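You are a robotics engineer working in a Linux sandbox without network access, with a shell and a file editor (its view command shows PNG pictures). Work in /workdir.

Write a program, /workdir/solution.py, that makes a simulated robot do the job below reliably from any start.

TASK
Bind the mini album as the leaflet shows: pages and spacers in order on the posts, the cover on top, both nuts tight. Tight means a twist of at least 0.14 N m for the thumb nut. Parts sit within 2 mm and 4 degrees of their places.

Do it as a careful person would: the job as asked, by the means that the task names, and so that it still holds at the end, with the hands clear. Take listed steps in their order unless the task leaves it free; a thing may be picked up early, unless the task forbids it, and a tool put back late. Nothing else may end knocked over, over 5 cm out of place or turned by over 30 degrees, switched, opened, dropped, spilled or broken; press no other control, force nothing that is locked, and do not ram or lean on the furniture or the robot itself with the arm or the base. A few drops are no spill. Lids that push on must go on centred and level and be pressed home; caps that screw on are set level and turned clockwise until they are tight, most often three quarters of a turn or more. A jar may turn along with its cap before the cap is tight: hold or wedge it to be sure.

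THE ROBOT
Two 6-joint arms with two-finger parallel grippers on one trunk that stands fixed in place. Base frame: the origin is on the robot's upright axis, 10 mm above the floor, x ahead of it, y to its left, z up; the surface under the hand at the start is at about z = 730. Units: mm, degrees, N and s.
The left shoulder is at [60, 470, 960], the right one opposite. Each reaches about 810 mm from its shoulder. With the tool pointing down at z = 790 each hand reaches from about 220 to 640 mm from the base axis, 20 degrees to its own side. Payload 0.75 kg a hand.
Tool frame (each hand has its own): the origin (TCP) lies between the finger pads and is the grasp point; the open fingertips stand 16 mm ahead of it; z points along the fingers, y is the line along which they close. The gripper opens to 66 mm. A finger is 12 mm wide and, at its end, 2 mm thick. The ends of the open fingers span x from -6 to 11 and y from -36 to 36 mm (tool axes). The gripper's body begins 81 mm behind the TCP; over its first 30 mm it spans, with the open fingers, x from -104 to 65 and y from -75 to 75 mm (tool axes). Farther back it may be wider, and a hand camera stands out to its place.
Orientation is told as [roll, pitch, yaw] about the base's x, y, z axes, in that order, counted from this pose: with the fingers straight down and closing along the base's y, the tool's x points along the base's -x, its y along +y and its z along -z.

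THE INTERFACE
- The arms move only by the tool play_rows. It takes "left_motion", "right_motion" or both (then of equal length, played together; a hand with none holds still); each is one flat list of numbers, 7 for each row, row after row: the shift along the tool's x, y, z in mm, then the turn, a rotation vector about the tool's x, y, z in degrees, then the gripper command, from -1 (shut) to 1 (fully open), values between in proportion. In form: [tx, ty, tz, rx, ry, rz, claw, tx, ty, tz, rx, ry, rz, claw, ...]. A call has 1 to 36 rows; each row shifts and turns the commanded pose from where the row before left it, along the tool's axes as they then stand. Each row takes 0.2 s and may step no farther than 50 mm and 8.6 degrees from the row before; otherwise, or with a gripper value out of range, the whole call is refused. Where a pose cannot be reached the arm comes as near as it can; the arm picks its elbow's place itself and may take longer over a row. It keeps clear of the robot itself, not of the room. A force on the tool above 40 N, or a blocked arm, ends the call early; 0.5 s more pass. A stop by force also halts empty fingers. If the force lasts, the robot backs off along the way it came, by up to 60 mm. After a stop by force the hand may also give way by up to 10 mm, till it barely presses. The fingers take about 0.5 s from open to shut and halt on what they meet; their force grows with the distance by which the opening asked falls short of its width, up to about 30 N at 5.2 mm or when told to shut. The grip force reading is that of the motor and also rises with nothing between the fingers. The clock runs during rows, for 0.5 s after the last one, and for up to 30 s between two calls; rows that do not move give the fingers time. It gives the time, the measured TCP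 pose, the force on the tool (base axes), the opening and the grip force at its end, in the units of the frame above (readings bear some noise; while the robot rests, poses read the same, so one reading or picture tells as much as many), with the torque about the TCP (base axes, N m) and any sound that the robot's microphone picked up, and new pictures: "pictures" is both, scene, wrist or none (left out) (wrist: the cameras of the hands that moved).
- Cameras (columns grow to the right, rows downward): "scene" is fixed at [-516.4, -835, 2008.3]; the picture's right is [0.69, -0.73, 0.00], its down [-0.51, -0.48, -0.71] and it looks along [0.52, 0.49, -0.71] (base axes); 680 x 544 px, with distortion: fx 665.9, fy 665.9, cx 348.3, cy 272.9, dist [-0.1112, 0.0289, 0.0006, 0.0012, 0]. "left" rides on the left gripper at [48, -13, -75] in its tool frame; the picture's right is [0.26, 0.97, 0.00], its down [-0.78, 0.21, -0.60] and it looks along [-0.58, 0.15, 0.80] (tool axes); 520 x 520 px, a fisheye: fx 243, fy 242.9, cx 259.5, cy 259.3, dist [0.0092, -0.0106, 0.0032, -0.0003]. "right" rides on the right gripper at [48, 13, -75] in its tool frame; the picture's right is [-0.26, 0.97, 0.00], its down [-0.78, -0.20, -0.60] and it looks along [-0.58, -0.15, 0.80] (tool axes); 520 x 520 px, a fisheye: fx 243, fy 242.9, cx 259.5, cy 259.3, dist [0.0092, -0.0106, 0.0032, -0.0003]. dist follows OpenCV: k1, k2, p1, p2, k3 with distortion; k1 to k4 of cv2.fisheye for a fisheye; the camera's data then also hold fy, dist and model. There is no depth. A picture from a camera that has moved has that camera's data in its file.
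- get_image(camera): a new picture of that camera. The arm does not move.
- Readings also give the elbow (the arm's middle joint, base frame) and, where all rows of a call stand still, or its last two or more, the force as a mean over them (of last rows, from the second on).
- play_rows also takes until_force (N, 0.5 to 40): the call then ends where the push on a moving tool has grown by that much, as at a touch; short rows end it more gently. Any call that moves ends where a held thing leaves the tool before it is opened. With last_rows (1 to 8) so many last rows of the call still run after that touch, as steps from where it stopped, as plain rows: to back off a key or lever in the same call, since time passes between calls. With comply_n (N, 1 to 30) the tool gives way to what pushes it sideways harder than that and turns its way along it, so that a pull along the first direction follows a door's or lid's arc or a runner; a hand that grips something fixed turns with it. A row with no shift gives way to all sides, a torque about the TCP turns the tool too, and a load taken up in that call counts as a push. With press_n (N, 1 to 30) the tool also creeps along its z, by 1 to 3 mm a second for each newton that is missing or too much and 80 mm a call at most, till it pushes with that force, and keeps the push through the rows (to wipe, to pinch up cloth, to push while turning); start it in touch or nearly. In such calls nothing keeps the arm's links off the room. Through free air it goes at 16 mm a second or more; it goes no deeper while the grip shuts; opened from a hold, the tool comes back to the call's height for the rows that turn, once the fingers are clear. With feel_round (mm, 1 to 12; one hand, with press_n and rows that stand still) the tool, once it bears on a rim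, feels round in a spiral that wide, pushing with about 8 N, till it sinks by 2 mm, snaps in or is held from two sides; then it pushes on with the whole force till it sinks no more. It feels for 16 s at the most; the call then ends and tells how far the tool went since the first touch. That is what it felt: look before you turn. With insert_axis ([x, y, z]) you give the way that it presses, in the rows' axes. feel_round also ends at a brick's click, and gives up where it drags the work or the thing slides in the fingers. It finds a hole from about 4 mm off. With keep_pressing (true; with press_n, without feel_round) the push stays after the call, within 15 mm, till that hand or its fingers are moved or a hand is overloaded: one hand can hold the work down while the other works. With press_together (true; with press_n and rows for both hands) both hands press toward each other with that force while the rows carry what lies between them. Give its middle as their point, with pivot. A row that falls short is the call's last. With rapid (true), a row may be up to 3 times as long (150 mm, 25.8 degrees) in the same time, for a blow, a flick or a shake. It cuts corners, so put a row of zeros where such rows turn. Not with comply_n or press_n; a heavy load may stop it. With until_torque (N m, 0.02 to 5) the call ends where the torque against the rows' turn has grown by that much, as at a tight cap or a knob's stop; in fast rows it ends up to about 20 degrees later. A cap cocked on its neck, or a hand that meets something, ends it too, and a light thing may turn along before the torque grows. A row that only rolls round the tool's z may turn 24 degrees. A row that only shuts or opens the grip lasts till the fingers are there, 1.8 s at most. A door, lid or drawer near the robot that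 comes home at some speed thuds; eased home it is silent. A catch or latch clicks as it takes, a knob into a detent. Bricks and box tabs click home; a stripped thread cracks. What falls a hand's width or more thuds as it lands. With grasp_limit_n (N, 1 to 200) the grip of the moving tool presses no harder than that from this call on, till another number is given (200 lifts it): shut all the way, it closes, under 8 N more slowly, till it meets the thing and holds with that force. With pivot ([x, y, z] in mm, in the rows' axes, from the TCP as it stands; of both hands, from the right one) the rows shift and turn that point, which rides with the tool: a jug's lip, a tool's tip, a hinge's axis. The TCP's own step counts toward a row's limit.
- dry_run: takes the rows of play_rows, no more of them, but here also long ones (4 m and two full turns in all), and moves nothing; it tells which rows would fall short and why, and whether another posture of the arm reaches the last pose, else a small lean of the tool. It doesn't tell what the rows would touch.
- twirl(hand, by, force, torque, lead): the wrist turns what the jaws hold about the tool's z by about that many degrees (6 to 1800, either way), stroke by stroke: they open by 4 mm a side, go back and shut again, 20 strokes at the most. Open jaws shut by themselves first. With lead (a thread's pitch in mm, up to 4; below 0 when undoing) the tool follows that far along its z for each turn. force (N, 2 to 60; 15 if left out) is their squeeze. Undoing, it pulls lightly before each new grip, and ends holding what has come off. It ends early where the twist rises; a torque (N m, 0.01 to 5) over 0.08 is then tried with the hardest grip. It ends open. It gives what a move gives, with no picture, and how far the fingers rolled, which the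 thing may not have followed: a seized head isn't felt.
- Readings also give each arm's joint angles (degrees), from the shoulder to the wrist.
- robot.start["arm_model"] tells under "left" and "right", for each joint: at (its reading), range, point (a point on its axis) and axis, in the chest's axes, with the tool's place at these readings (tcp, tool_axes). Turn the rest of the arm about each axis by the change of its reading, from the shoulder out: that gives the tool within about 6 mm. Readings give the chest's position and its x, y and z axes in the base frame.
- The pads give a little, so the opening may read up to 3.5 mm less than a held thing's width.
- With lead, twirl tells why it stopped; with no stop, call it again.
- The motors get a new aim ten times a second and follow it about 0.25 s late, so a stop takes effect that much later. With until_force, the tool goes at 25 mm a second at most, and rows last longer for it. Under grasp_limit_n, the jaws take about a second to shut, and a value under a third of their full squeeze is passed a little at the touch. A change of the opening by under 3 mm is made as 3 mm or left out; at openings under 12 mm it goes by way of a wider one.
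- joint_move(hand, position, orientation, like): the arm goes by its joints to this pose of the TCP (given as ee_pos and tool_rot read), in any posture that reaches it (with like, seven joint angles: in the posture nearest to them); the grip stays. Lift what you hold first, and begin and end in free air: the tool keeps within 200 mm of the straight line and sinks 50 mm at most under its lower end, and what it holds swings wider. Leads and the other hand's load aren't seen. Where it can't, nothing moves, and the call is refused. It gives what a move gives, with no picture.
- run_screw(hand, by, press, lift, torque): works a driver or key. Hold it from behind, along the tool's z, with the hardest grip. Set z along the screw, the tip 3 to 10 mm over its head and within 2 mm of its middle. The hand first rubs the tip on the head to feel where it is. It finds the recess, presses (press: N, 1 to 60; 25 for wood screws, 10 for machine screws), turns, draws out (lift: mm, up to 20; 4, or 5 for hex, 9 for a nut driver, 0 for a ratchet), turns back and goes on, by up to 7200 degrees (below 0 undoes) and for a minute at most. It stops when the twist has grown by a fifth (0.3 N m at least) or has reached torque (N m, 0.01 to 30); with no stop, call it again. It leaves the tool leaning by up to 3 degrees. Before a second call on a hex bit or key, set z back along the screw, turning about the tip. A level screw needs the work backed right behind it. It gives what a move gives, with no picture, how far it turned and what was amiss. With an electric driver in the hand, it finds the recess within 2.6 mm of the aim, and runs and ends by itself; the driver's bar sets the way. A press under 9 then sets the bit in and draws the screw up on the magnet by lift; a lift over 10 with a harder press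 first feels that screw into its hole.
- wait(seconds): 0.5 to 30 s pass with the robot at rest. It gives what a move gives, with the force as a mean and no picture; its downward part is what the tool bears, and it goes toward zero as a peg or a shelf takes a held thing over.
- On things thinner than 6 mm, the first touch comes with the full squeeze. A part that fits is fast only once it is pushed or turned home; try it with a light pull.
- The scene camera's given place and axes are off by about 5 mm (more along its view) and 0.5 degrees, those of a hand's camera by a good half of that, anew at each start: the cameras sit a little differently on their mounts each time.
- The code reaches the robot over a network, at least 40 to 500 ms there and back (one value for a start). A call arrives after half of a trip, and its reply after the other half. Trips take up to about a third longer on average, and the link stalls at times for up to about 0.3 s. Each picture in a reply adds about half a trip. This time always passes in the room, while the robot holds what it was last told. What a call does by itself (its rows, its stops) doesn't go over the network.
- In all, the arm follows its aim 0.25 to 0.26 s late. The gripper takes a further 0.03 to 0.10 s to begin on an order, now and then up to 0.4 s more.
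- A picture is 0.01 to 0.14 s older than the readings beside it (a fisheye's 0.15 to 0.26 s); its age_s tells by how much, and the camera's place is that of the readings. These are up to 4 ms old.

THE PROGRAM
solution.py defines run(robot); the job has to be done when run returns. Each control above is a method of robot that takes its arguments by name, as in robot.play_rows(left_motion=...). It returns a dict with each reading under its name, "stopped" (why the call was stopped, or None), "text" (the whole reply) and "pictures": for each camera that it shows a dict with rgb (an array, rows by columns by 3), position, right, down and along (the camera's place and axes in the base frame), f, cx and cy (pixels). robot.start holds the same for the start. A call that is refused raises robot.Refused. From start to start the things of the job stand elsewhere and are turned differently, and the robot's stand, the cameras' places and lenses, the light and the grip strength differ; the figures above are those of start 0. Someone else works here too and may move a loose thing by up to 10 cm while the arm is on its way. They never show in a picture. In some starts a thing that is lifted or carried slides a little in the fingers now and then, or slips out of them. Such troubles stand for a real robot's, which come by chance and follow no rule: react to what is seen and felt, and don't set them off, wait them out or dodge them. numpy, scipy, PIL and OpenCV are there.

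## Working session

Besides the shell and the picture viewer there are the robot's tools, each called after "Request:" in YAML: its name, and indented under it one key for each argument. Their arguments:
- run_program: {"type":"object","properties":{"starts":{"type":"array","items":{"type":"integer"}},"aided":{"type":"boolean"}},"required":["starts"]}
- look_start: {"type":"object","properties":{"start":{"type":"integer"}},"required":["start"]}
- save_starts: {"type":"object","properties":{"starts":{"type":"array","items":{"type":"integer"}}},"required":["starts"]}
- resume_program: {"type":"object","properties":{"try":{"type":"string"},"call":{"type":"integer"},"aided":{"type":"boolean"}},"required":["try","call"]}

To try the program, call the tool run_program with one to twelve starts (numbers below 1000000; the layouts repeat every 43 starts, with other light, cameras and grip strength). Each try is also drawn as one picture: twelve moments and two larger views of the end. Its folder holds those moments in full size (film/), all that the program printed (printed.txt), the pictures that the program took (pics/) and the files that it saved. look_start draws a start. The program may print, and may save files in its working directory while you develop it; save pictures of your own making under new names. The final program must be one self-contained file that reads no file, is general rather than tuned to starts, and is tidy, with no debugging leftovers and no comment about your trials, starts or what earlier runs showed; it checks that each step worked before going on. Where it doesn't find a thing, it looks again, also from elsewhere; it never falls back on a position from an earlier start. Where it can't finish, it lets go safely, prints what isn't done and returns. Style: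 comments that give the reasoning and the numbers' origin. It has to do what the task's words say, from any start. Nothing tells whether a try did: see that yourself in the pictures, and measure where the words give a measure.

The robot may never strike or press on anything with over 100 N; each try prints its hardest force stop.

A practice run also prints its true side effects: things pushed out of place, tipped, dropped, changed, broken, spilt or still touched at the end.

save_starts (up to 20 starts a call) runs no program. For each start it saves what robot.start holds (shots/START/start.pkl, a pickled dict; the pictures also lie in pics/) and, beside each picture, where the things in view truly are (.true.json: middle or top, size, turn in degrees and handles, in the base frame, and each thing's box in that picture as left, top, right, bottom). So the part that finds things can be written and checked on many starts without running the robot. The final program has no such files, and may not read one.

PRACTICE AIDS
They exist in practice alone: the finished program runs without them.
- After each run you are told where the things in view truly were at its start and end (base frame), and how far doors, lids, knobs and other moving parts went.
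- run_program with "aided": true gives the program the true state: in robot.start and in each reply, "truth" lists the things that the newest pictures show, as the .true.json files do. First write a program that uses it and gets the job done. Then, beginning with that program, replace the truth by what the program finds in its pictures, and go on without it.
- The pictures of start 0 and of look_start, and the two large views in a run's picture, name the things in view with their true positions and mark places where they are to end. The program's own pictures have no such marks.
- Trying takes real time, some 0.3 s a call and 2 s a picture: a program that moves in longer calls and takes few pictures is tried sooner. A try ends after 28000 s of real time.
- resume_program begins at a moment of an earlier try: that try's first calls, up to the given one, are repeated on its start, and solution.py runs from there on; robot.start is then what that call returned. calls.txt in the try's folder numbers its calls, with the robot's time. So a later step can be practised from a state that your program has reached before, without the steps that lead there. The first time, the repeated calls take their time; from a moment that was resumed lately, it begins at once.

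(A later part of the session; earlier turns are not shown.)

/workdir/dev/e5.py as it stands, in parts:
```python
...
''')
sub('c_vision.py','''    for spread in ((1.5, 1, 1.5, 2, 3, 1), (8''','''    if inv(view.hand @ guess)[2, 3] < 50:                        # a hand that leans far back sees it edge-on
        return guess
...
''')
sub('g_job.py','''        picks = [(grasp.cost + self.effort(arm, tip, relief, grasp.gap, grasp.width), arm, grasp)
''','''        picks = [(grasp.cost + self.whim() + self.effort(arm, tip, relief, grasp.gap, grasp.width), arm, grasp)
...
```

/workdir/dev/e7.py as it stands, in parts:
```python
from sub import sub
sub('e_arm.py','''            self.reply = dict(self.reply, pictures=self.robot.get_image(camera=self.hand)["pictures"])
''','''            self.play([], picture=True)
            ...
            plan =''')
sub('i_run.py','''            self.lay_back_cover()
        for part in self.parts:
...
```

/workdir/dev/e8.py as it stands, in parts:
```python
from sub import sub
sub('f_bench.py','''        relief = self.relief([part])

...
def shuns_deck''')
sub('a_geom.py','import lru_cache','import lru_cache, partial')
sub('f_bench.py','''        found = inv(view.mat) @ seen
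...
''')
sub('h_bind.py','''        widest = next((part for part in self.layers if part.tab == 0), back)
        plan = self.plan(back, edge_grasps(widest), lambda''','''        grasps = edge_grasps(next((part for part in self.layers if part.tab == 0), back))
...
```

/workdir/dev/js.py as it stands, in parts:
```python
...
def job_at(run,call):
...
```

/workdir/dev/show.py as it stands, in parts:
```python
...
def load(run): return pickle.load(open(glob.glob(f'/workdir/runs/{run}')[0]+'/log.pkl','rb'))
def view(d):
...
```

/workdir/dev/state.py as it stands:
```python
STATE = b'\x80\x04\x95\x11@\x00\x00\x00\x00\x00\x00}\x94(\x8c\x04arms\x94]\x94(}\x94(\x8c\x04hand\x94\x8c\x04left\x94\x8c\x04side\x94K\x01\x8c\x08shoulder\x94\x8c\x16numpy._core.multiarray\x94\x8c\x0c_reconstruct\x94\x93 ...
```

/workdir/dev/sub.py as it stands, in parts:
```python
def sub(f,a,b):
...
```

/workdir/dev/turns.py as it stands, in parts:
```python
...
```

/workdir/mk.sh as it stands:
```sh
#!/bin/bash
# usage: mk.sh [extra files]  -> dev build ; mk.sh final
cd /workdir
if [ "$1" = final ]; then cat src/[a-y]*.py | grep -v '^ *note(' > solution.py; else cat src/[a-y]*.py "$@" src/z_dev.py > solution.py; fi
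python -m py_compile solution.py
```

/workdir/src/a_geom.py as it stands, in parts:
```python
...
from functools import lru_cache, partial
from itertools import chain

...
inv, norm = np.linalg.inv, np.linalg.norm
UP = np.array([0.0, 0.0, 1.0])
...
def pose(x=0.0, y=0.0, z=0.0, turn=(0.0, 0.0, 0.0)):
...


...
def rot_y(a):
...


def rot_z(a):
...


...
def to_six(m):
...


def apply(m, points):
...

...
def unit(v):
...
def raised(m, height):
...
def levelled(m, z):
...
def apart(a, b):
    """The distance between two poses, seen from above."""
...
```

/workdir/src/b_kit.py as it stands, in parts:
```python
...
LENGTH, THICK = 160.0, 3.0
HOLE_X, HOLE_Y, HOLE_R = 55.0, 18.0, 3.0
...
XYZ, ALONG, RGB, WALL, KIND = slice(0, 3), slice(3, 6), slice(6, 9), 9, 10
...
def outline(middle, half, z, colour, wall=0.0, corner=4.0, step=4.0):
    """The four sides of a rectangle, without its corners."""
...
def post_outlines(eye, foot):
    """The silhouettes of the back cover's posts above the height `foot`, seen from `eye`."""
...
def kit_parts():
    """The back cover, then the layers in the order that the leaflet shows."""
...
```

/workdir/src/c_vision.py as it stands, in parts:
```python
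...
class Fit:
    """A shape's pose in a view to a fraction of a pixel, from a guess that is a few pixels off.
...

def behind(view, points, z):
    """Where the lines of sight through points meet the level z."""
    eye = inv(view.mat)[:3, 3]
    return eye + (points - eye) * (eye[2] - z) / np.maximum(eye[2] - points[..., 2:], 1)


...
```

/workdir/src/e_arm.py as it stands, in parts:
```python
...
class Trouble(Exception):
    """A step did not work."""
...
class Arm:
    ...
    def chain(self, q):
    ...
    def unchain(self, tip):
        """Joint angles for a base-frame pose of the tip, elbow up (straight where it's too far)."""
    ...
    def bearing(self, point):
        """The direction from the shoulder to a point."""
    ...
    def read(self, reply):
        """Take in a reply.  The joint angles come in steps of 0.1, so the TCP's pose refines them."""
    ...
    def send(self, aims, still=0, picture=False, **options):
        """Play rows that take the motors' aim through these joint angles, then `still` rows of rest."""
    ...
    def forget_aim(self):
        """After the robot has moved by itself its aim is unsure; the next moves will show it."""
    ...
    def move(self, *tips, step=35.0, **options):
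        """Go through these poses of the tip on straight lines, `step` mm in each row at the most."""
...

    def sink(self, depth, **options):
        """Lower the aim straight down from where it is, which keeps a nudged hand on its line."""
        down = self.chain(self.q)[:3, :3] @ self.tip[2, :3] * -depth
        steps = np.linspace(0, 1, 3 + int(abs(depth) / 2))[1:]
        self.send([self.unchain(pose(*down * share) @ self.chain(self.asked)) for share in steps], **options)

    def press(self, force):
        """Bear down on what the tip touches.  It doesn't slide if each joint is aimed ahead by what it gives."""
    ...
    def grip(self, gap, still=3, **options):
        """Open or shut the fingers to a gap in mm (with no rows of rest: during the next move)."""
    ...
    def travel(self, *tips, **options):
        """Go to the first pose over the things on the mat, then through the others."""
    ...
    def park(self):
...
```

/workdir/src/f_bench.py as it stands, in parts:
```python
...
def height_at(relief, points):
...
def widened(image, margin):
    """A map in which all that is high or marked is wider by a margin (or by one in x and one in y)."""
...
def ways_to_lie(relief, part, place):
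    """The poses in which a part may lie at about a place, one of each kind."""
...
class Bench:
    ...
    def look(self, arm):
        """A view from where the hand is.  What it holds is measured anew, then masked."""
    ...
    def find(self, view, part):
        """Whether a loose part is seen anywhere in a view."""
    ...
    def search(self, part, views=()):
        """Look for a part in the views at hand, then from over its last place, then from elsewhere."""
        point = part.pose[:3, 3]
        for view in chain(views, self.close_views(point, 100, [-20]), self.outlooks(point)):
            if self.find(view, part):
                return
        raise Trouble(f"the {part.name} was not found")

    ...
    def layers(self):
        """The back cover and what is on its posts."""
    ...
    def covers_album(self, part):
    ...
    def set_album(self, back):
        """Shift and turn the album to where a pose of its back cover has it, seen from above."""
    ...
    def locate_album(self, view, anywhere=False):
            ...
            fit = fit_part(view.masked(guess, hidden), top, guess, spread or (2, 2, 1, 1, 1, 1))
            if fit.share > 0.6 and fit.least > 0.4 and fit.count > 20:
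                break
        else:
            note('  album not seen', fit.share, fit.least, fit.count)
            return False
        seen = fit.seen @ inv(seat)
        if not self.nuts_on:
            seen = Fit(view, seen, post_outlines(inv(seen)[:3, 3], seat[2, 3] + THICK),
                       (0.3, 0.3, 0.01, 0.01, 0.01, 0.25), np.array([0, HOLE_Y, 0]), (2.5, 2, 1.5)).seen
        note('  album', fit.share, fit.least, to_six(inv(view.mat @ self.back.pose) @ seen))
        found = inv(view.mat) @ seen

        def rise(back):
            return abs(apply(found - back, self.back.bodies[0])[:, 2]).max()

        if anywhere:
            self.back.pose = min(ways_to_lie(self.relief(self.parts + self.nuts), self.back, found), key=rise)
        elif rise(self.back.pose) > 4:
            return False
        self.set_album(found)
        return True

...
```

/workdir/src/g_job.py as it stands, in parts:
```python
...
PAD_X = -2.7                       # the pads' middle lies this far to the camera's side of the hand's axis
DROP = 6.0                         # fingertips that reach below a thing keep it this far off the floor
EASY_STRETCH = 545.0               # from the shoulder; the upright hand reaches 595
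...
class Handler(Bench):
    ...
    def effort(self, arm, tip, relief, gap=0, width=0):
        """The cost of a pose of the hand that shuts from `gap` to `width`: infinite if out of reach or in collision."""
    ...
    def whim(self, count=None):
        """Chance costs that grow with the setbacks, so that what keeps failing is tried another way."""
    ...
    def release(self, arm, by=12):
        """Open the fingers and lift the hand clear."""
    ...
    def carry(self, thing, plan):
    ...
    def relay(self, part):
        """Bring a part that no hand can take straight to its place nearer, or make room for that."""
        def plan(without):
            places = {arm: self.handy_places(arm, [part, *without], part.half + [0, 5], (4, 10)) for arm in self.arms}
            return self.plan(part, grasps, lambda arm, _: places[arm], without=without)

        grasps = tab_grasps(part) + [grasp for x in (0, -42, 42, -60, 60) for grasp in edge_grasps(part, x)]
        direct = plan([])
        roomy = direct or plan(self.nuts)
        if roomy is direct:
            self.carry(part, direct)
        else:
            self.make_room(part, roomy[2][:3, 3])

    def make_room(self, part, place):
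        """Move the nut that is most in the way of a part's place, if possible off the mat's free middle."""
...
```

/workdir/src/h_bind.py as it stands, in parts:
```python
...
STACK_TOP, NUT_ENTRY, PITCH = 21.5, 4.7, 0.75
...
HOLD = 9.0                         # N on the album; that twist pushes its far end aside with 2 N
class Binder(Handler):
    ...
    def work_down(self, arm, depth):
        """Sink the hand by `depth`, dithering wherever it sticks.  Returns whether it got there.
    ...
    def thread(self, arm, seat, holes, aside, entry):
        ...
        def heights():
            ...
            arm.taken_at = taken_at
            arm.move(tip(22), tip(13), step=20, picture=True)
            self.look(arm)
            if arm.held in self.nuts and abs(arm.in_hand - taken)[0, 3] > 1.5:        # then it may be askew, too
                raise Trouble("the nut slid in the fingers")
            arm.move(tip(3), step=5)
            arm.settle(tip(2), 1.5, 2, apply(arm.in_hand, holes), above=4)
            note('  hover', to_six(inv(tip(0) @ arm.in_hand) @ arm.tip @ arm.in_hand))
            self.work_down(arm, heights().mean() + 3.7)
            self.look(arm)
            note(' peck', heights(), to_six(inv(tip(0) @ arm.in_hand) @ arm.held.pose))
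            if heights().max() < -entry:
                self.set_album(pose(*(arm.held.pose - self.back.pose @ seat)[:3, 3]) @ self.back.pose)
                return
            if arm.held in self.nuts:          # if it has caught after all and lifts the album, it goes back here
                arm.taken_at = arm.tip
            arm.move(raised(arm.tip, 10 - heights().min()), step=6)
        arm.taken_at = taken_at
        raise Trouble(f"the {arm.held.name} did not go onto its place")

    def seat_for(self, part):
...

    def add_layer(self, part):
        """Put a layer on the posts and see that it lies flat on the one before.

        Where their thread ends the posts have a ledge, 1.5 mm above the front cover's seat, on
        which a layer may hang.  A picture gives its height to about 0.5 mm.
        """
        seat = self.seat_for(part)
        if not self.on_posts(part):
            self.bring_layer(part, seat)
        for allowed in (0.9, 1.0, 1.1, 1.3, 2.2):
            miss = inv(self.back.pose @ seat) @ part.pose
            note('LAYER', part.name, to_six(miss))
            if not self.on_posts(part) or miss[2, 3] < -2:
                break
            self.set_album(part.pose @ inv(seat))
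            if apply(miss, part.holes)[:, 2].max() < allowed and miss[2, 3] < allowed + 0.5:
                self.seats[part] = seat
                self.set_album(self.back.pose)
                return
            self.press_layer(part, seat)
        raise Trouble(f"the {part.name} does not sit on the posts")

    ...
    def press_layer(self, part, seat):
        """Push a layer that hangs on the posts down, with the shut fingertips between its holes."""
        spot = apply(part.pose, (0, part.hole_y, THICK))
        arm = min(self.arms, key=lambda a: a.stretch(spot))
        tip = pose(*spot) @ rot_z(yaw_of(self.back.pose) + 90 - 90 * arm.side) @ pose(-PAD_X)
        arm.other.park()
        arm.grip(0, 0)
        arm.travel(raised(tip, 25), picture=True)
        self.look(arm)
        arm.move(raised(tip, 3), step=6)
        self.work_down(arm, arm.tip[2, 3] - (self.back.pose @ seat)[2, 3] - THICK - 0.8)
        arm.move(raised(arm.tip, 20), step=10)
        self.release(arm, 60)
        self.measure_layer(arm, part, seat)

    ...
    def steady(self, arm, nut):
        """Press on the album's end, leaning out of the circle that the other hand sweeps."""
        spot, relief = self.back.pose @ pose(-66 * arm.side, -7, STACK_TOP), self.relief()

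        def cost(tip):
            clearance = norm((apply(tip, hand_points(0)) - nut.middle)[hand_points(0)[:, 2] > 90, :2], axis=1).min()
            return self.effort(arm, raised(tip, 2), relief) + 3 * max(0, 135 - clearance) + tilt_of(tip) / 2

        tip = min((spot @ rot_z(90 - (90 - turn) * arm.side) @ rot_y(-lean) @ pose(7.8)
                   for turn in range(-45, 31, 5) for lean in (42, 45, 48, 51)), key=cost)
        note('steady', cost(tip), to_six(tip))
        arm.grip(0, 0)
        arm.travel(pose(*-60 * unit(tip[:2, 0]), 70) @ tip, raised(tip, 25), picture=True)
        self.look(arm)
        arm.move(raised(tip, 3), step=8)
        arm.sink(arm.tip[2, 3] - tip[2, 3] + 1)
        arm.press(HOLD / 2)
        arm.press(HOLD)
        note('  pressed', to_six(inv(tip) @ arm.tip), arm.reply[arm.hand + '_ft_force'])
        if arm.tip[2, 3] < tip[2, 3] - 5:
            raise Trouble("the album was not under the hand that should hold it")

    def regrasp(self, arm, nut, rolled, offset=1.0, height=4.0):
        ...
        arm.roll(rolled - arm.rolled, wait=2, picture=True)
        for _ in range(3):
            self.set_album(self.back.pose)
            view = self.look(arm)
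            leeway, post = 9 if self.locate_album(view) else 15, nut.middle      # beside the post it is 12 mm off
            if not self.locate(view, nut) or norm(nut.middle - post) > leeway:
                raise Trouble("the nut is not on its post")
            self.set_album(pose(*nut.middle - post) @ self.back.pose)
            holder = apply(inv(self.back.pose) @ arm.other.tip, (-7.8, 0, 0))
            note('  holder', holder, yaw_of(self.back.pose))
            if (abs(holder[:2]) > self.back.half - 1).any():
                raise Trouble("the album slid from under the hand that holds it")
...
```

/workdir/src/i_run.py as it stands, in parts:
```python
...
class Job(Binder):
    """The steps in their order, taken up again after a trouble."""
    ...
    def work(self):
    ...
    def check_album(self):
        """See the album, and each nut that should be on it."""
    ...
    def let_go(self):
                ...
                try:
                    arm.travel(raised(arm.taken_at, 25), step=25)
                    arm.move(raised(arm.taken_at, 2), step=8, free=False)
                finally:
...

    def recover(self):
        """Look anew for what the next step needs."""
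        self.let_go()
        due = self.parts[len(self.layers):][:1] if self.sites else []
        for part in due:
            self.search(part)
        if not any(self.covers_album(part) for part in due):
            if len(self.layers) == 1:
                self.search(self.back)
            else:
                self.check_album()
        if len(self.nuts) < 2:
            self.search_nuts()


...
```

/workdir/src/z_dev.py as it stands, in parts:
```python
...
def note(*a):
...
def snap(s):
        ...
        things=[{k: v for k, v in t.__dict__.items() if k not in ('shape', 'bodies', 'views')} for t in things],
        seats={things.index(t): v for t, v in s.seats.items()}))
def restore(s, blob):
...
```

```bash
cd /workdir && cat src/d_nut.py; cat dev/drop.py; cat t.sh st.sh; ls runs | tail -20; ls dev
```

```text
# ---------------------------------------------------------------- seeing the nuts

def brassy(rgb, blue=0.4):
    r, g, b = np.moveaxis(rgb, -1, 0)
    return (b < blue * g - 2) & (r > 0.85 * g) & (r < 1.75 * g) & (g > 22)


def warm(rgb):
    return (rgb[..., 0] > 0.95 * rgb[..., 1]) & (rgb[..., 2] < 0.85 * rgb[..., 1])


class Patch:
    """The surroundings of a nut in one view, as rays from its middle.

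    Brass mirrors what is round it, so its edges are unreliable.  Instead each pixel votes on
    whether it is nut, and a pose scores the votes that its silhouette encloses.
    """

    ANGLES = np.radians(np.arange(0, 360, 10))
    RAYS = np.c_[np.cos(ANGLES), np.sin(ANGLES)]
    RADII = np.arange(0.125, 22, 0.25)

    def __init__(self, view, seen, middle):
        self.middle, self.eye = np.array(middle, float), inv(seen)[:3, 3]
        self.sight = unit(self.middle - self.eye)
        self.plane = np.linalg.svd(self.sight[None])[2][1:]
        self.view, self.seen = view, seen
        points = self.middle + self.RAYS[:, None] * self.RADII[:, None] @ self.plane
        pixels = self.pixels(points)
        rgb, shown = sample(view.soft, pixels), view.shows(pixels)
        log = log_colour(rgb)
        log -= 0.8 * log.mean(-1, keepdims=True)                  # shade counts less than hue
        # Under glare the top has the table's colour, so the table is no excuse over the mat.
        on_mat = (abs(behind(view, apply(inv(view.mat) @ seen, points), 0)[..., :2]) < MAT_HALF - 1.5).all(-1)
        ring = shown & ~brassy(rgb) & np.isin(self.RADII, self.RADII[68::6])
        unlike = (norm(log[:, :, None] - log[ring], axis=-1) + (on_mat[..., None] & ~on_mat[ring])).min(-1, initial=1)
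        glare = warm(rgb) & (rgb[..., 0] > 180) & (rgb[..., 1] > 145)
        votes = np.clip(unlike / np.where(glare, 0.1, 0.25) - 1, brassy(rgb, 0.15) * 1.6 - 1,
                        (glare | brassy(rgb)) * 1.2 - 0.2)
        self.enclosed = np.cumsum(votes * shown * self.RADII, 1) * 0.25 / (18 * NUT_R ** 2)
        self.shown, self.light = shown[:, :48].mean(), np.log(view.soft[..., 0] + 10)

    def pixels(self, points):
        return self.view.project(apply(self.seen, points))

    def support(self, centres, axes, radius):
        """How far discs reach along each ray."""
        scale = norm(self.middle - self.eye) / ((centres - self.eye) @ self.sight)
        rays = self.RAYS @ self.plane
        return scale[:, None] * ((centres - self.middle) @ rays.T
                                 + radius * np.sqrt(np.maximum(1 - (axes @ rays.T) ** 2, 0)))

    def score(self, middles, axes):
        """For each pose of a nut: about 1 for its silhouette, and up to 0.5 for the end in view."""
        reach = np.max([self.support(middles + axes * (z - NUT_TOP / 2), axes, r) for z, r in NUT_PROFILE], 0)
        radius = np.min([np.roll(reach, k, 1) / np.cos(np.radians(10 * k)) for k in range(-5, 6)], 0)
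        rows = np.broadcast_to(np.arange(36.0), radius.shape)
        votes = map_coordinates(self.enclosed, [rows, radius * 4 - 1], order=1, mode="nearest").sum(1)
        # The top is an even disc with a sharp rim; the collar has a dark hole in its middle.
        facing = axes @ self.sight
        first = unit(np.cross(axes, self.sight + 1e-6))
        ring = self.RAYS[::2] @ np.stack([first, np.cross(axes, first)], 1)
        end = (middles - np.sign(facing)[:, None] * axes * NUT_TOP / 2)[:, None]
        hole, collar, inner, outer = (sample(self.light, self.pixels(end + r * ring)) for r in (1.2, 4.6, 7.8, 9.8))
        top = np.tanh(abs(inner - outer) / 0.2).mean(1) - np.tanh(np.c_[hole, collar, inner].std(1) / 0.3)
        bottom = np.tanh((np.sort(collar, 1)[:, 3] - hole.mean(1) - 0.1) / 0.4)
        return votes + np.minimum(abs(facing), 0.5) * np.where(facing > 0, bottom, top)

    def stripes(self, middles, axes):
        """For each pose: up to 1 if the side is in view and its flats shine evenly along the axis."""
        first, a = unit(np.cross(axes, self.sight + 1e-6)), np.radians(np.arange(-60, 61, 10))
        arc = NUT_WIDTH / 2 * np.c_[np.sin(a), np.cos(a)] @ np.stack([first, np.cross(axes, first)], 1)
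        light = np.dstack([sample(self.light, self.pixels((middles + z * axes)[:, None] + arc)) for z in (-2, 1, 4)])
        return (1 - (axes @ self.sight) ** 2) * (1 - 2 * light.std(2).mean(1) / (light.std((1, 2)) + 0.02))


def climb(score, mean, spread, rounds=10):
    """The highest place of a function of many rows at once (a cross-entropy search)."""
    random, cov = np.random.default_rng(0), np.diag(np.square(spread) + 1e-12)
    for _ in range(rounds):
        tries = random.multivariate_normal(mean, cov, 250)
        best = tries[np.argsort(-score(tries))[:30]]
        mean, cov = best.mean(0), np.cov(best.T) * 1.4
    return mean, score(mean[None])[0]


def fit_nut(views, middle):
    """A loose nut's middle, its axis (from collar to top) and the fit's score, from several views."""
    def score(rows):
        poses = rows[:, :3], unit(rows[:, 3:])
        return np.mean([p.score(*poses) + 0.22 * p.stripes(*poses) for p in patches], 0)

    for spread in (4, 2):
        patches = [Patch(view, view.mat, middle) for view in views]
        middle = climb(score, np.r_[middle, UP], [spread] * 3 + [0.5] * 3, 5)[0][:3]
    patches = [Patch(view, view.mat, middle) for view in views]
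    row, value = max((climb(score, np.r_[middle, axis], [1, 1, 2, 0.3, 0.3, 0.3])
                      for axis in np.vstack([np.eye(3), -np.eye(3)])), key=lambda fit: fit[1])
    return row[:3], unit(row[3:]), value


def shift_nut(view, seen, guess):
    """A nut's pose and its score in one view.  That shows no depth, so the nut keeps its z."""
    middle = expected = apply(guess, UP * NUT_TOP / 2)

    def score(rows):
        unlikely = 0.03 * np.tanh(norm(rows - expected, axis=1) / 6)
        return patch.score(rows, np.tile(guess[:3, 2], (len(rows), 1))) - unlikely

    for spread in (3, 1):
        patch = Patch(view, seen, middle)
        middle, value = climb(score, middle, (spread, spread, 0), 7)
    note('  nut', value, middle, middle - expected)
    return pose(*middle - expected) @ guess, value


def held_nut(view, guess):
    """A held nut's pose in the tip frame.  The pads centre it, but it may have slid along them."""
    in_hand, score = shift_nut(view, view.hand, pose(y=-apply(guess, UP * NUT_TOP / 2)[1]) @ guess)
    return in_hand if score > 0.6 else guess                     # it may mirror the black fingers


def nut_spots(view, ground, wooden):
    """What may be loose nuts in a view, as (middle, score).

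    ground: a map of heights; wooden: the bodies in view that are as warm in colour as glare on brass.
    """
    rgb, shown = flat_view(view, view.mat, GRID[0, :, 0], GRID[:, 0, 1], NUT_TOP / 2)
    bare = (abs(behind(view, np.dstack([GRID, 0 * ground + NUT_TOP / 2]), 0)[..., :2]) < MAT_HALF - 3).all(-1)
    bare &= ~footprints([behind(view, body, NUT_TOP / 2) for body in wooden], 6)
    mask = (brassy(rgb) | warm(rgb) & bare) & (widened(np.uint8(~shown), 2) == 0)
    reach = norm(np.mgrid[-9:10, -9:10], axis=0) * CELL
    disc, ring = reach < 9, (reach > 14) & (reach < 19)
    spots, mask = [], mask & (ground < 25) & (abs(GRID[..., 0]) < 420)
    for strength, i, j, _ in best_places([mask], [disc / disc.sum() - ring / ring.sum()], [0], 5, 11):
        if strength < 0.2:
            break
        middle = behind(view, np.r_[GRID[j, i], NUT_TOP / 2], ground[j, i] + NUT_TOP / 2)
        for spread in (4, 2):
            patch = Patch(view, view.mat, middle)
            row, value = climb(lambda rows: patch.score(rows[:, :3], unit(rows[:, 3:])),
                               np.r_[middle, UP], [spread, spread, 0, 0.4, 0.4, 0.4], 5)
            middle = row[:3]
        note('  spot', middle, strength, value, norm(apply(view.mat, middle)))
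        if value > 0.2:
            spots.append((middle, value))
    return spots


# ======== DEV: forced drops
_DR = dict(at=None, n=0, rnd=None)
_close0, _play0 = Handler.close, Arm.play
def _close(self, arm, thing, width, **o):
    _close0(self, arm, thing, width, **o)
    if _DR['rnd'] is None: _DR['rnd'] = np.random.default_rng(int(abs(sum(arm.robot.start['left_ee_pos'])) * 10) + SEED)
    r = _DR['rnd']
    _DR['at'] = arm.reply['time'] + r.uniform(2, 10) if thing not in self.nuts_on and _DR['n'] < 6 and r.random() < 0.5 else None
def _play(self, rows, picture=False, **o):
    if self.held and _DR['at'] and self.claw == -1 and len(rows):
        k = max(0, int((_DR['at'] - self.reply['time'] - 0.5) / 0.2))
        if k < len(rows):
            _DR['at'] = None; _DR['n'] += 1
            wide = (self.gap + 7) / 33 - 1
            rows = list(rows[:k]) + [[*r[:6], wide] for r in (list(rows[k:]) + self.rest(3))[:3]] + self.rest(4)
            _play0(self, rows)
            note('DROP', self.held.name, to_six(self.tip @ self.in_hand))
            self.forget_aim()
            raise Trouble('drop')
    _play0(self, rows, picture, **o)
Handler.close, Arm.play = _close, _play
SEED = 0
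#!/bin/bash
# key lines of the latest runs
cd /workdir; n=$(ls runs | tail -1 | cut -d_ -f1); for d in runs/${1:-${n}_*}; do echo "== $d"; grep -E "${2:-TROUBLE|Error|twist|pressed|!! .*force}" $d/notes.txt | cut -c1-200; done
#!/bin/bash
# st.sh run call -> dev/state.py
cd /workdir; python - "$@" <<'P'
import sys,pickle,glob
S=pickle.load(open(glob.glob(f'runs/{sys.argv[1]}')[0]+'/log.pkl','rb'))['snaps'];print(sorted(S))
open('dev/state.py','w').write(f'STATE = {S[int(sys.argv[2])]!r}\n')
P
040_start5
041_start0
041_start15
041_start18
041_start20
041_start22
041_start9
042_start0
042_start14
042_start17
042_start22
042_start25
042_start4
043_start14
044_start1
044_start10
044_start2
044_start3
044_start7
044_start8
a.png
b.png
base0.py
cl.py
col.pkl
drop.py
e1.py
e2.py
e3.py
e4.py
e5.py
e6.py
e7.py
e8.py
examples.pkl
exp.py
ft.py
js.py
k1.py
lay.py
lib.py
m0.png
m1.png
m1.py
m2.py
m3.py
mont.py
nutdraw.py
nutviews.pkl
o0.png
o20.png
o22.png
o5.png
o6.png
poses1.pkl
poses2.pkl
show.py
sim.py
state.py
sub.py
t10.py
t11.py
t12.py
t13.py
t14.py
t15.py
t16.py
t17.py
t18.py
t3.py
t4.py
t5.py
t6.py
t7.py
t8.py
t9.py
tab.py
tab2.py
tab3.py
tex.pkl
tr.py
turns.py
u1.py
u2.py
u3.py
u4.py
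u5.py
v0.py
v1.py
w1.py
w10.py
w2.py
w3.py
w4.py
w5.py
w6.py
w7.py
w8.py
w9.py
x1.py
x2.py
x3.py
x4.py
x5.py
x6.py
x7.py
x_base.py
x_res.py
y1.py
y2.py
y3.py
y4.py
y5.py
y6.py
y7.py
y8.py
z1.py
z2.py
z3.py
z4.py
z5.py
```

```bash
cd /workdir && cat dev/js.py dev/show.py dev/sub.py; cat dev/z5.py | head -40; python dev/turns.py '044_*' | tail -20
```

```text
from show import *
import lib
lib.note=lambda *a:None
def job_at(run,call):
    L=load(run);S=L['snaps'];k=max(c for c in S if c<=call)
    class R: start=dict([c for c in L['calls'][:k] if c[0]=='play_rows'][-1][2],pictures={})
    s=Job(R);d=pickle.loads(S[k]);s.nuts=[Nut(np.zeros(3)) for _ in d['things'][7:]];things=s.parts+s.nuts
    for t,x in zip(things,d['things']): t.__dict__.update(x)
    for a,x in zip(s.arms,d['arms']): a.__dict__.update(x);a.held=None if a.held is None else things[a.held]
    s.seats={things[k]:v for k,v in d['seats'].items()}
    return s
from lib import *
import functools
@functools.lru_cache
def load(run): return pickle.load(open(glob.glob(f'/workdir/runs/{run}')[0]+'/log.pkl','rb'))
def view(d):
    v=View(d['lens'],d['gap'],d['cam']);v.mat=d['mat'];v.placed=d['placed'];return v
if __name__=='__main__':
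    ims=[];opt=[a for a in sys.argv[1:] if a[0].isalpha()];k=2 if 'z' in opt else 1
    for a in sys.argv[1:]:
        if a in opt: continue
        if '_' in a: V=load(a)['views'];run=a.split('start')[-1];continue
        i=int(a);d=V[i];im=cv2.resize(d['lens']['rgb'],None,fx=k,fy=k,interpolation=cv2.INTER_CUBIC)
        if 'f' in opt:
            for f in d['fits'][-1:] if 'l' in opt else d['fits']:
                if not f['mat'] or 'm' in opt: dots(im,f['px'][f['found']],(0,255,0),k);dots(im,f['px'][~f['found']],(255,0,0),k)
        im=im[220:660,280:760] if k==2 else im[:440]
        ims.append(label(np.ascontiguousarray(im),f"s{run} v{i%len(V)} c{d['call']} {d['hand']} {'>'.join(d['stack'][-4:-2])}"))
    wr('/workdir/dev/a.png',tile(ims,min(len(ims),3)))
def sub(f,a,b):
    f='/workdir/src/'+f
    s=open(f).read(); assert s.count(a)==1,(f,a,s.count(a)); open(f,'w').write(s.replace(a,b))
from show import *
import re
class R: start=pickle.load(open('../shots/2/start.pkl','rb'))
for run in ('035_start4','035_start7','036_start6','036_start11'):
  C=load(run)['calls'];N=open(f'../runs/{run}/notes.txt').read()
  for c in map(int,re.findall(r'\[c(\d+) v\d+\]   pressed',N)):
    n,k,r=C[c-1];h='left' if 'left_motion' in k else 'right';o='right' if h=='left' else 'left'
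    a=Arm(R,h);a.read(C[c-2][2]);q0=a.q.copy();a.read(r);T=a.chain(a.q);J=a.jacobian(a.q)
    at=a.chain(q0)@inv(TIP)
    for row in np.reshape(k[h+'_motion'],(-1,7)): at=at@from_six(row[:6])
    da=a.unchain(at@TIP)-q0
    b=Arm(R,o);b.read(r);Tb=b.chain(b.q)
    print(run,h,'q',a.q.round(),'aim',da,'lag',da-(a.q-q0),'lever',np.degrees(J[:3].T@(T[:3,:3].T@-UP))/1000)
    print('     links in other tip frame r,z',[(round(norm(p[:2])),round(p[2])) for p in [apply(inv(Tb),m[:3,3]) for m in a.links(a.q)[2:]]+list(apply(inv(Tb)@T,[[104,0,127],[104,0,200],[104,0,97]]))])
C=load('036_start11')['calls']
for c in (264,265,266,270,271,272,273,277,279,280): r=C[c-1][2];print(c,r['right_ee_pos'],r['right_tool_rot'],r['right_ft_force'],r['left_ee_pos'],r['right_joint angles'])
044_start1  <drop ['run', 'work', 'g', 'lay>
   peck -5.54 [ 0.72  1.79 -5.54  0.48  0.2  -0.13] T@5.86 (7 10 12 10 14 19 15 17 18 22) (15 14 18 12 11 9 11 12 15 17) (16 20 17 23 17 15 13 7 7 13) (6 10 17 17 27 20 17 17 10 9) (7 11 13 16 23 23)ok <drop ['run', 'work', 'g', 'add> <the right arm was stopped (sto> <a nut is not where it was ['ru> <a nut is not where it was ['ru> <a nut taken for loose is on a > T@11.92 (18 20 12 11 13 -4 7 13 19 30) (18 30 18 25)ok
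044_start10  <drop ['run', 'work', 'g', 'lay> <drop ['run', 'work', 'g', 'lay> <a nut is not where it was ['ru> <drop ['run', 'work', 'g', 'add> <drop ['run', 'work', 'g', 'add> <drop ['run', 'work', 'g', 'add> <drop ['run', 'work', 'g', 'add>
   peck -4.76 [ 1.2   0.95 -4.76  0.18 -0.03  0.17] T@5.89 (11 13 23 18 22 29 23 26)ok
   peck -4.96 [-0.47  0.61 -4.96  0.01  0.05 -0.09] T@6.02 (20 16 11 11 3 9 20 23 23 24) (21 19 26 23 22 23 16 13 9 7) (1 0 16 22 28 34)ok
044_start2  <drop ['run', 'work', 'g', 'lay> <drop ['run', 'work', 'g', 'add> <drop ['run', 'work', 'g', 'add> <a nut is not where it was ['ru> <drop ['run', 'work', 'g', 'add> <a nut taken for loose is on a > (7 17 24 28 29)ok <drop ['run', 'work', 'g', 'add> <the right arm was stopped (sto> <a nut is not where it was ['ru> <a nut taken for loose is on a > (25 27 25 16 19 11 16 5 0 16) (16 23 36 34)ok
044_start3  <drop ['run', 'work', 'g', 'add> <drop ['run', 'work', 'g', 'add> <the second spacer is out of re> <the second spacer is out of re> <the second spacer is out of re> <the second spacer is out of re> <the second spacer is out of re> <the second spacer is out of re> <the second spacer is out of re>
044_start7  <drop ['run', 'work', 'g', 'add> <drop ['run', 'work', 'g', 'add> <drop ['run', 'work', 'g', 'add> <drop ['run', 'work', 'g', 'add>
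   peck -4.13 [ 0.03 -0.25 -4.13 -0.26  0.04 -0.09] T@5.90 (17 9 6 5 8 13 13 17 20 21) (24 23 30 23 30)ok <drop ['run', 'work', 'g', 'add> <a nut taken for loose is on a > T@11.78 (11 12 7 11 19 21 19 20 22 28) (17 14 16 15 19 19 20 22 26 21) (14 28 24)ok
044_start8  <drop ['run', 'work', 'g', 'add> <drop ['run', 'work', 'g', 'add> <drop ['run', 'work', 'g', 'add> <drop ['run', 'work', 'g', 'add> <drop ['run', 'work', 'g', 'add> <the second spacer does not sit> <the second spacer does not sit> <the second spacer does not sit> <the second spacer does not sit> <the second spacer does not sit> <the second spacer does not sit> <the second spacer does not sit>
```

```bash
cd /workdir && grep -n -E "DROP|TROUBLE|album|find|LAYER" runs/044_start8/notes.txt | cut -c1-190 | sed -n 1,60p
```

```text
48:[c38 v17] DROP blue page [118.21  25.46  58.82  -0.01   0.07   0.03]
49:[c38 v17] TROUBLE drop ['run', 'work', 'g', 'add_layer', 'bring_layer', 'g', 'thread', 'travel', 'move', 'follow', 'send', '_play']
63:[c49 v23]   album 1.00 0.97 [ 0.26  0.05 -0.11  0.01  0.04  0.03]
75:[c60 v26] LAYER blue page [ 0.67  0.25 -0.02 -0.14  0.18 -0.2 ]
84:[c66 v30]   album 1.00 0.98 [ 0.21 -0.11 -0.03  0.    0.01  0.15]
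85:[c67 v30] DROP first spacer [ 17.47 -90.56  55.78   0.36   0.06   0.13]
86:[c67 v30] TROUBLE drop ['run', 'work', 'g', 'add_layer', 'bring_layer', 'g', 'thread', 'move', 'follow', 'send', '_play']
88:[c71 v32]   album 0.95 0.93 [-0.69 -0.59  0.09 -0.02 -0.03 -0.03]
99:[c82 v36]   album 1.00 0.98 [ 0.22  0.27 -0.03  0.    0.01 -0.19]
110:[c92 v39] LAYER first spacer [-0.18 -2.76  0.21  0.88 -0.28  0.16]
119:[c102 v43]   album 0.86 0.79 [-0.88  0.29  0.07  0.   -0.03 -0.2 ]
121:[c104 v44] DROP yellow page [  16.15 -113.38   31.28    0.02    0.24   -0.44]
122:[c104 v44] TROUBLE drop ['run', 'work', 'g', 'add_layer', 'bring_layer', 'g', 'thread', 'move', 'follow', 'send', '_play']
126:[c106 v45]   find yellow page 0.97 0.95 201.88 [  17.01 -141.12    9.29    0.36   -0.41   -0.35]
133:[c116 v48] DROP yellow page [-39.26 -48.78  22.68  -0.46   0.35  -0.2 ]
134:[c116 v48] TROUBLE drop ['run', 'work', 'g', 'add_layer', 'bring_layer', 'relay', 'carry', 'put', 'travel', 'move', 'follow', 'send', '_play']
138:[c118 v49]   find yellow page 0.99 0.97 208.65 [-40.95 -50.08   6.79  -0.08  -0.15  -0.16]
139:[c119 v50]   album not seen 0.53 0.52 24.41
140:[c120 v51]   album not seen 0.46 0.37 18.49
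141:[c122 v52]   album not seen 0.46 0.42 17.50
142:[c124 v53]   album not seen 0.48 0.29 16.05
143:[c126 v54]   album not seen 0.45 0.35 16.50
144:[c128 v55]   album not seen 0.49 0.48 14.61
145:[c130 v56]   album not seen 0.81 0.30 42.94
146:[c132 v57]   album not seen 0.61 0.25 27.13
147:[c134 v58]   album 0.69 0.66 [188.79 121.62   1.95   2.93   4.14   0.25]
157:[c144 v62]   album 0.72 0.58 [-1.6  -1.18 -0.04  0.01  0.01 -0.03]
172:[c159 v65] LAYER yellow page [ 0.37 -0.06  2.04  0.22  0.01  0.02]
182:[c172 v67] LAYER yellow page [-5.51  3.    0.92  0.05  0.12 -0.69]
190:[c184 v69] LAYER yellow page [-1.6   1.45  2.17  0.45  0.06 -0.11]
198:[c196 v71] LAYER yellow page [-1.1   0.48  2.1   0.34  0.08 -0.1 ]
207:[c208 v73] LAYER yellow page [-3.38  1.95  0.84  0.04  0.13 -0.01]
209:[c209 v74]   album 0.88 0.64 [-0.22  0.18  0.93  0.05  0.04 -0.02]
210:[c217 v75]   album 0.75 0.50 [ 1.6   4.96 -0.27 -0.04  0.01 -0.54]
219:[c225 v79]   album 0.93 0.91 [-0.62  1.24 -0.12  0.02 -0.03  0.02]
221:[c228 v80] DROP second spacer [ 19.58 -87.39  29.5    0.11   0.35  -0.67]
222:[c228 v80] TROUBLE drop ['run', 'work', 'g', 'add_layer', 'bring_layer', 'g', 'thread', 'settle', 'send', '_play']
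226:[c230 v81] LAYER second spacer [ 0.25  1.09 -3.32 -2.73  0.93 -0.23]
227:[c230 v81] TROUBLE the second spacer does not sit on the posts ['run', 'work', 'g', 'add_layer']
230:[c231 v82] LAYER second spacer [ 0.3   1.09 -3.4  -2.73  0.95 -0.2 ]
231:[c231 v82] TROUBLE the second spacer does not sit on the posts ['run', 'work', 'g', 'add_layer']
234:[c232 v83] LAYER second spacer [ 0.24  1.11 -3.5  -2.73  0.96 -0.19]
235:[c232 v83] TROUBLE the second spacer does not sit on the posts ['run', 'work', 'g', 'add_layer']
238:[c233 v84] LAYER second spacer [ 0.18  1.19 -3.57 -2.73  0.97 -0.18]
239:[c233 v84] TROUBLE the second spacer does not sit on the posts ['run', 'work', 'g', 'add_layer']
242:[c234 v85] LAYER second spacer [ 0.22  1.12 -3.61 -2.73  0.98 -0.17]
243:[c234 v85] TROUBLE the second spacer does not sit on the posts ['run', 'work', 'g', 'add_layer']
246:[c235 v86] LAYER second spacer [ 0.23  1.16 -3.66 -2.74  0.99 -0.2 ]
247:[c235 v86] TROUBLE the second spacer does not sit on the posts ['run', 'work', 'g', 'add_layer']
250:[c236 v87] LAYER second spacer [ 0.16  1.13 -3.71 -2.74  1.   -0.2 ]
251:[c236 v87] TROUBLE the second spacer does not sit on the posts ['run', 'work', 'g', 'add_layer']
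```

```bash
cd /workdir && ./mk.sh && cd dev && cat lib.py | head -20 && cat > p1.py <<'E'
from js import *
import collections
pos=collections.defaultdict(list);neg=collections.defaultdict(list)
P=kit_parts()
for run in sorted(glob.glob('/workdir/runs/04[124]_*')):
    run=run.split('/')[-1]
    if run=='044_start8': continue
    L=load(run)
    for d in L['views']:
        st=d['stack']
        if 'measure_layer' in st or ('pick' in st and 'bring_layer' in st):
            fs=[f for f in d['fits'] if not f['mat']]
            if not fs or fs[-1]['share']<0.75: continue
            s=job_at(run,d['call']);part=s.parts[len(s.layers)] if len(s.layers)<7 else None
            if part is None: continue
            if 'measure_layer' in st and max(c for c in L['snaps'] if c<=d['call'])==d['call']: part=s.layers[-1]
            seat=s.seat_for(part);seen=fs[-1]['seen']@inv(seat);v=view(d)
            f=Fit(v,seen,post_outlines(inv(seen)[:3,3],seat[2,3]+THICK),(0.5,0.5,0.01,0.01,0.01,0.3),np.array([0,HOLE_Y,0]),(2.5,2,1.5))
            (pos if 'measure_layer' in st else neg)[part.name].append((f.share,f.count))
    load.cache_clear()
for k in pos:
    print(k,'pos',np.percentile(pos[k],[0,10,50],axis=0).T.ravel(),len(pos[k]),'neg',np.percentile(neg[k],[50,90,100],axis=0).T.ravel(),len(neg[k]))
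E
python p1.py
```

```text
import sys,pickle,glob,time,json,os
exec(''.join(open(f).read() for f in sorted(glob.glob('/workdir/src/[a-y]*.py'))))
np.set_printoptions(suppress=True,precision=2,linewidth=200)
def wr(f,im): cv2.imwrite(f,np.ascontiguousarray(np.clip(im,0,255).astype(np.uint8)[...,::-1]))
def tile(ims,c):
    ims=list(ims)+[ims[0]*0]*(-len(ims)%c);return np.vstack([np.hstack(ims[i:i+c]) for i in range(0,len(ims),c)])
TIPF=pose(0,0,16)@np.diag([-1.,1,-1,1])
MNT=dict(left=from_six([48,-13,-75,-31.09,-23.88,72.46]),right=from_six([48,13,-75,-25.82,-33.42,100.78]))
def readcam(p):
    u,_,v=np.linalg.svd(np.c_[p['right'],p['down'],p['along']]);M=np.eye(4);M[:3,:3]=u@v;M[:3,3]=p['position'];return M
def mkview(r,h): return View(r['pictures'][h],r[h+'_finger_gap'],inv(MNT[h])@TIPF)
def big(v,k=1): return cv2.resize(v.lens['rgb'],None,fx=k,fy=k,interpolation=cv2.INTER_CUBIC)
def dots(im,U,col,k=1,r=.8):
    for u in U: cv2.circle(im,tuple((((u+.5)*k-.5)*16).astype(int).tolist()),int(r*16),col,-1,cv2.LINE_AA,4)
    return im
def drawfit(im,f,k=1):
    if hasattr(f,'trace'): dots(im,f.trace.pixels[f.found],(0,255,0),k);dots(im,f.trace.pixels[~f.found],(255,0,0),k)
    return im
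def label(im,t): cv2.putText(im,t,(4,14),0,.45,(0,0,0),3);cv2.putText(im,t,(4,14),0,.45,(255,255,255),1);return im
def truths(s):
blue page pos [ 0.34  0.62  0.71 16.52 28.27 35.19] 18 neg [ 0.16  0.25  0.33  9.38 13.06 17.98] 73
first spacer pos [ 0.28  0.42  0.54 12.06 17.74 21.49] 17 neg [ 0.18  0.21  0.32  7.88 10.67 16.62] 51
yellow page pos [ 0.24  0.54  0.65 10.69 26.14 33.39] 17 neg [ 0.21  0.33  0.36 12.97 16.98 18.6 ] 90
second spacer pos [ 0.52  0.55  0.67 22.72 23.68 30.28] 17 neg [ 0.23  0.27  0.36 10.43 13.36 15.52] 48
green page pos [ 0.43  0.5   0.68 18.02 24.13 30.88] 19 neg [ 0.27  0.33  0.37 15.   18.68 21.29] 72
front cover pos [ 0.45  0.46  0.62 21.62 22.65 30.78] 8 neg [ 0.27  0.4   0.5  16.71 20.22 25.67] 51
```

```bash
cd /workdir/dev && cat > ed1.py <<'E'
from sub import sub
# 1: a nut that may have caught is let go where it is
sub('h_bind.py','''            self.work_down(arm, heights().mean() + 3.7)
''','''            if arm.held in self.nuts:          # once caught it would lift the album, so in trouble it stays here
                arm.taken_at = tip(-NUT_ENTRY)
            self.work_down(arm, heights().mean() + 3.7)
''')
sub('h_bind.py','''            if arm.held in self.nuts:          # if it has caught after all and lifts the album, it goes back here
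                arm.taken_at = arm.tip
''','')
sub('i_run.py','''                    arm.travel(raised(arm.taken_at, 25), step=25)
''','''                    if apart(arm.tip, arm.taken_at) > 10:
                        arm.travel(raised(arm.taken_at, 25), step=25)
''')
# 2: album recognition
sub('f_bench.py','''            seen = Fit(view, seen, post_outlines(inv(seen)[:3, 3], seat[2, 3] + THICK),
                       (0.3, 0.3, 0.01, 0.01, 0.01, 0.25), np.array([0, HOLE_Y, 0]), (2.5, 2, 1.5)).seen
''','''            seen = fit_posts(view, seen, seat[2, 3] + THICK).seen
''')
sub('c_vision.py','''def behind(view, points, z):''','''def fit_posts(view, guess, foot):
    """The fit of the posts above the height `foot`, from a good guess of the back cover's pose."""
    return Fit(view, guess, post_outlines(inv(guess)[:3, 3], foot), (0.3, 0.3, 0.01, 0.01, 0.01, 0.25),
               np.array([0, HOLE_Y, 0]), (2.5, 2, 1.5))


def behind(view, points, z):''')
sub('f_bench.py','''        if anywhere:
            self.back.pose = min(ways_to_lie(self.relief(self.parts + self.nuts), self.back, found), key=rise)
        elif rise(self.back.pose) > 4:
            return False
        self.set_album(found)
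''','''        ways = ways_to_lie(self.relief(self.parts + self.nuts), self.back, found) if anywhere else [self.back.pose]
        if min(map(rise, ways)) > 4:
            return False
        self.back.pose = min(ways, key=rise)
        self.set_album(found)
''')
sub('f_bench.py','''        """Look for a part in the views at hand, then from over its last place, then from elsewhere."""''','''        """Look for a part in the views at hand, from over its last place, then from elsewhere; return the view."""''')
sub('f_bench.py','''            if self.find(view, part):
                return
''','''            if self.find(view, part):
                return view
''')
sub('h_bind.py','''    def add_layer(self, part):
''','''    def look_under(self, part, view):
        """A layer that lies over the album may be on the posts and have dragged it along."""
        seat = self.seat_for(part)
        under = levelled(part.pose @ inv(seat), self.back.pose[2, 3])
        now, before = (fit_posts(view, view.mat @ back, seat[2, 3] + THICK).share for back in (under, self.back.pose))
        note('  under', now, before, part.pose[2, 3])
        if part.pose[2, 3] > (under @ seat)[2, 3] - 1.5 and now > max(0.4, before + 0.1):
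            self.set_album(under)

    def add_layer(self, part):
''')
sub('i_run.py','''        due = self.parts[len(self.layers):][:1] if self.sites else []
        for part in due:
            self.search(part)
        if not any(self.covers_album(part) for part in due):
            if len(self.layers) == 1:
                self.search(self.back)
            else:
                self.check_album()
''','''        due = self.sites and next((part for part in self.parts if part not in self.seats), None)
        view = due and self.search(due)
        if due and self.covers_album(due):
            self.look_under(due, view)
        elif len(self.layers) == 1:
            self.search(self.back)
        else:
            self.check_album()
''')
# 3: dragging
sub('e_arm.py','''    def sink(self, depth, **options):
        """Lower the aim straight down from where it is, which keeps a nudged hand on its line."""
        down = self.chain(self.q)[:3, :3] @ self.tip[2, :3] * -depth
        steps = np.linspace(0, 1, 3 + int(abs(depth) / 2))[1:]
        self.send([self.unchain(pose(*down * share) @ self.chain(self.asked)) for share in steps], **options)
''','''    def slide(self, shift):
        """Shift the aim from where it is, which keeps a nudged hand on its line and a push as it is."""
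        shift = self.chain(self.q)[:3, :3] @ self.tip[:3, :3].T @ shift
        steps = np.linspace(0, 1, 3 + int(norm(shift) / 2))[1:]
        self.send([self.unchain(pose(*shift * share) @ self.chain(self.asked)) for share in steps])

    def sink(self, depth):
        self.slide(-depth * UP)
''')
sub('g_job.py','''        if roomy is direct:
            self.carry(part, direct)
        else:
            self.make_room(part, roomy[2][:3, 3])
''','''        if direct:
            self.carry(part, direct)
        elif roomy:
            self.make_room(part, roomy[2][:3, 3])
        else:
            self.drag(part)

    def drag(self, part):
        """Draw a part that no grasp reaches toward free room, under the shut fingertips."""
        relief, crowd = self.relief(), widened(np.minimum(abs(self.relief([part])), 8), 12)
        rim, least, best = apply(part.pose, outline((0, 0), part.half, 0, part.colour)[:, XYZ]), np.inf, None
        shift = min((rot_z(way)[:3, 0] * 30 for way in range(0, 360, 20)),
                    key=lambda s: 30 * height_at(crowd, rim + s).mean() + norm(rim.mean(0) + s) + self.whim())
        for arm, x, lean in product(self.arms, (0, -35, 35, -68, 68), (10, 25, 40)):
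            spot = apply(part.pose, (x, part.hole_y, THICK))
            tip = pose(*spot) @ rot_z(arm.bearing(spot)) @ rot_y(-lean) @ pose(-CORNER_X)
            cost = sum(self.effort(arm, pose(*s + 4 * UP) @ tip, relief) for s in (0, shift)) + abs(x) + self.whim()
            if cost < least:
                least, best = cost, (arm, tip)
        if not best:
            raise Trouble(f"the {part.name} is out of reach")
        arm, tip = best
        note('  drag', least, arm.hand, to_six(tip), shift)
        arm.other.park()
        self.bear_on(arm, tip, 3)
        note('  on', to_six(inv(tip) @ arm.tip))
        arm.slide(shift)
        note('  slid', to_six(arm.tip))
        arm.move(raised(arm.tip, 20), step=10)
        self.release(arm, 60)
        self.search(part, [self.look(arm)])

    def bear_on(self, arm, tip, force):
        """Set the shut fingertips down and push."""
        arm.grip(0, 0)
        arm.travel(pose(*-60 * unit(tip[:2, 0]), 70) @ tip, raised(tip, 25), picture=True)
        self.look(arm)
        arm.move(raised(tip, 3), step=8)
        arm.sink(arm.tip[2, 3] - tip[2, 3] + 1)
        arm.press(force / 2)
        arm.press(force)
''')
sub('h_bind.py','''        arm.grip(0, 0)
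        arm.travel(pose(*-60 * unit(tip[:2, 0]), 70) @ tip, raised(tip, 25), picture=True)
        self.look(arm)
        arm.move(raised(tip, 3), step=8)
        arm.sink(arm.tip[2, 3] - tip[2, 3] + 1)
        arm.press(HOLD / 2)
        arm.press(HOLD)
''','''        self.bear_on(arm, tip, HOLD)
''')
sub('h_bind.py','@ pose(7.8)','@ pose(-CORNER_X)')
sub('h_bind.py','(-7.8, 0, 0))','(CORNER_X, 0, 0))')
sub('g_job.py','''DROP = 6.0 ''','''CORNER_X = -7.8                    # and the corner on which the fingertips of a leaning hand stand
DROP = 6.0 ''')
sub('a_geom.py','import chain','import chain, product')
sub('z_dev.py','''        seats={things.index(t): v for t, v in s.seats.items()}))''','''        seats={things.index(t): v for t, v in s.seats.items()}, sites=s.sites))''')
sub('z_dev.py','''    return s
''','''    s.sites = d.get('sites', [s.back.pose[:3, 3].copy()])
    return s
''')
E
python ed1.py && cd .. && cat dev/exp.py && grep -n -E "DROP|TROUBLE|find|plan second" runs/044_start3/notes.txt | cut -c1-170 | head -20; grep -n "\.sink(" src/*.py
```

```text
def run(robot):
    job = restore(Job(robot), STATE)
    home = job.back.pose[:3, 3].copy()
    for d in ((0, 75, 0), (0, 0, 0), (-20, 108, 8), (0, 0, 0), (60, 50, 8), (0, 0, 0)):
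        job.sites = [home + d]
        try: job.return_album()
        except Trouble as e: note('TROUBLE', e); job.let_go(); job.search_album()
        note('NOW', d, to_six(job.back.pose), home)
39:[c34 v16] DROP blue page [ 60.76 -39.05  49.02   0.13  -0.91   0.12]
40:[c34 v16] TROUBLE drop ['run', 'work', 'g', 'add_layer', 'bring_layer', 'g', 'thread', 'travel', 'move', 'follow', 'send', '_play']
44:[c36 v17]   find blue page 0.36 0.22 63.91 [ 173.01  -29.41   -0.06    1.47   23.45 -177.96]
48:[c37 v18]   find blue page 0.31 0.25 44.87 [  79.88   15.71    3.48    5.84  -14.78 -178.44]
52:[c38 v19]   find blue page 0.27 0.27 55.00 [224.03 -21.19  11.38  -2.58  -0.28   0.1 ]
56:[c39 v20]   find blue page 0.95 0.93 142.93 [ 81.26 -13.08  11.93  -3.05  -2.7    0.89]
132:[c108 v47]   plan second spacer 5.09 ('left', array([-202.62,  -60.21,    5.5 ,    0.  ,    0.  ,   -0.05]), array([ 25.3 , -93.2 ,  38.7 ,   0.  ,   0.  ,  -0.05]))
140:[c115 v51] DROP second spacer [ 23.46 -90.36  43.15   0.46   0.17  -0.21]
141:[c115 v51] TROUBLE drop ['run', 'work', 'g', 'add_layer', 'bring_layer', 'g', 'thread', 'move', 'follow', 'send', '_play']
145:[c117 v52]   find second spacer 0.98 0.95 111.70 [ 20.02 -75.23   0.51  -0.96   0.23  -0.29]
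148:[c118 v53]   plan second spacer inf None
149:[c118 v53]   plan second spacer inf None
150:[c118 v53]   plan second spacer inf None
151:[c118 v53] TROUBLE the second spacer is out of reach ['run', 'work', 'g', 'add_layer', 'bring_layer', 'relay', 'carry']
155:[c120 v55]   plan second spacer inf None
156:[c120 v55]   plan second spacer inf None
157:[c120 v55]   plan second spacer inf None
158:[c120 v55] TROUBLE the second spacer is out of reach ['run', 'work', 'g', 'add_layer', 'bring_layer', 'relay', 'carry']
162:[c122 v57]   plan second spacer inf None
163:[c122 v57]   plan second spacer inf None
src/g_job.py:227:        arm.sink(arm.tip[2, 3] - tip[2, 3] + 1)
src/h_bind.py:90:                arm.sink(aim - lower)
src/h_bind.py:258:            arm.sink(-4)                                       # takes the push off
```

```bash
cd /workdir && cat > dev/res.py <<'E'

class Enough(BaseException): pass
def run(robot):
    job = restore(Job(robot), STATE)
    for a in job.arms:
        a.read(robot.start); a.forget_aim(); a.held = None; a.parked = False; a.claw = a.gap / 33 - 1
    n = len(job.seats)
    al = job.add_layer
    def add_layer(p):
        al(p)
        if len(job.seats) >= n + MORE: raise Enough
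    job.add_layer = add_layer
    for _ in range(8):
        try: job.recover(); job.work(); break
        except Enough: break
        except (Trouble, robot.Refused) as error:
            note('TROUBLE', error, [f.name for f in traceback.extract_tb(error.__traceback__)]); job.setbacks += 1
MORE = 1
E
./st.sh 044_start3 108; ./mk.sh dev/state.py dev/res.py; ls runs | grep 044
```

```text
[4, 26, 33, 41, 56, 61, 66, 72, 79, 87, 95, 100, 108, 113, 118, 120, 122, 124, 126, 128, 130]
044_start1
044_start10
044_start2
044_start3
044_start7
044_start8
```

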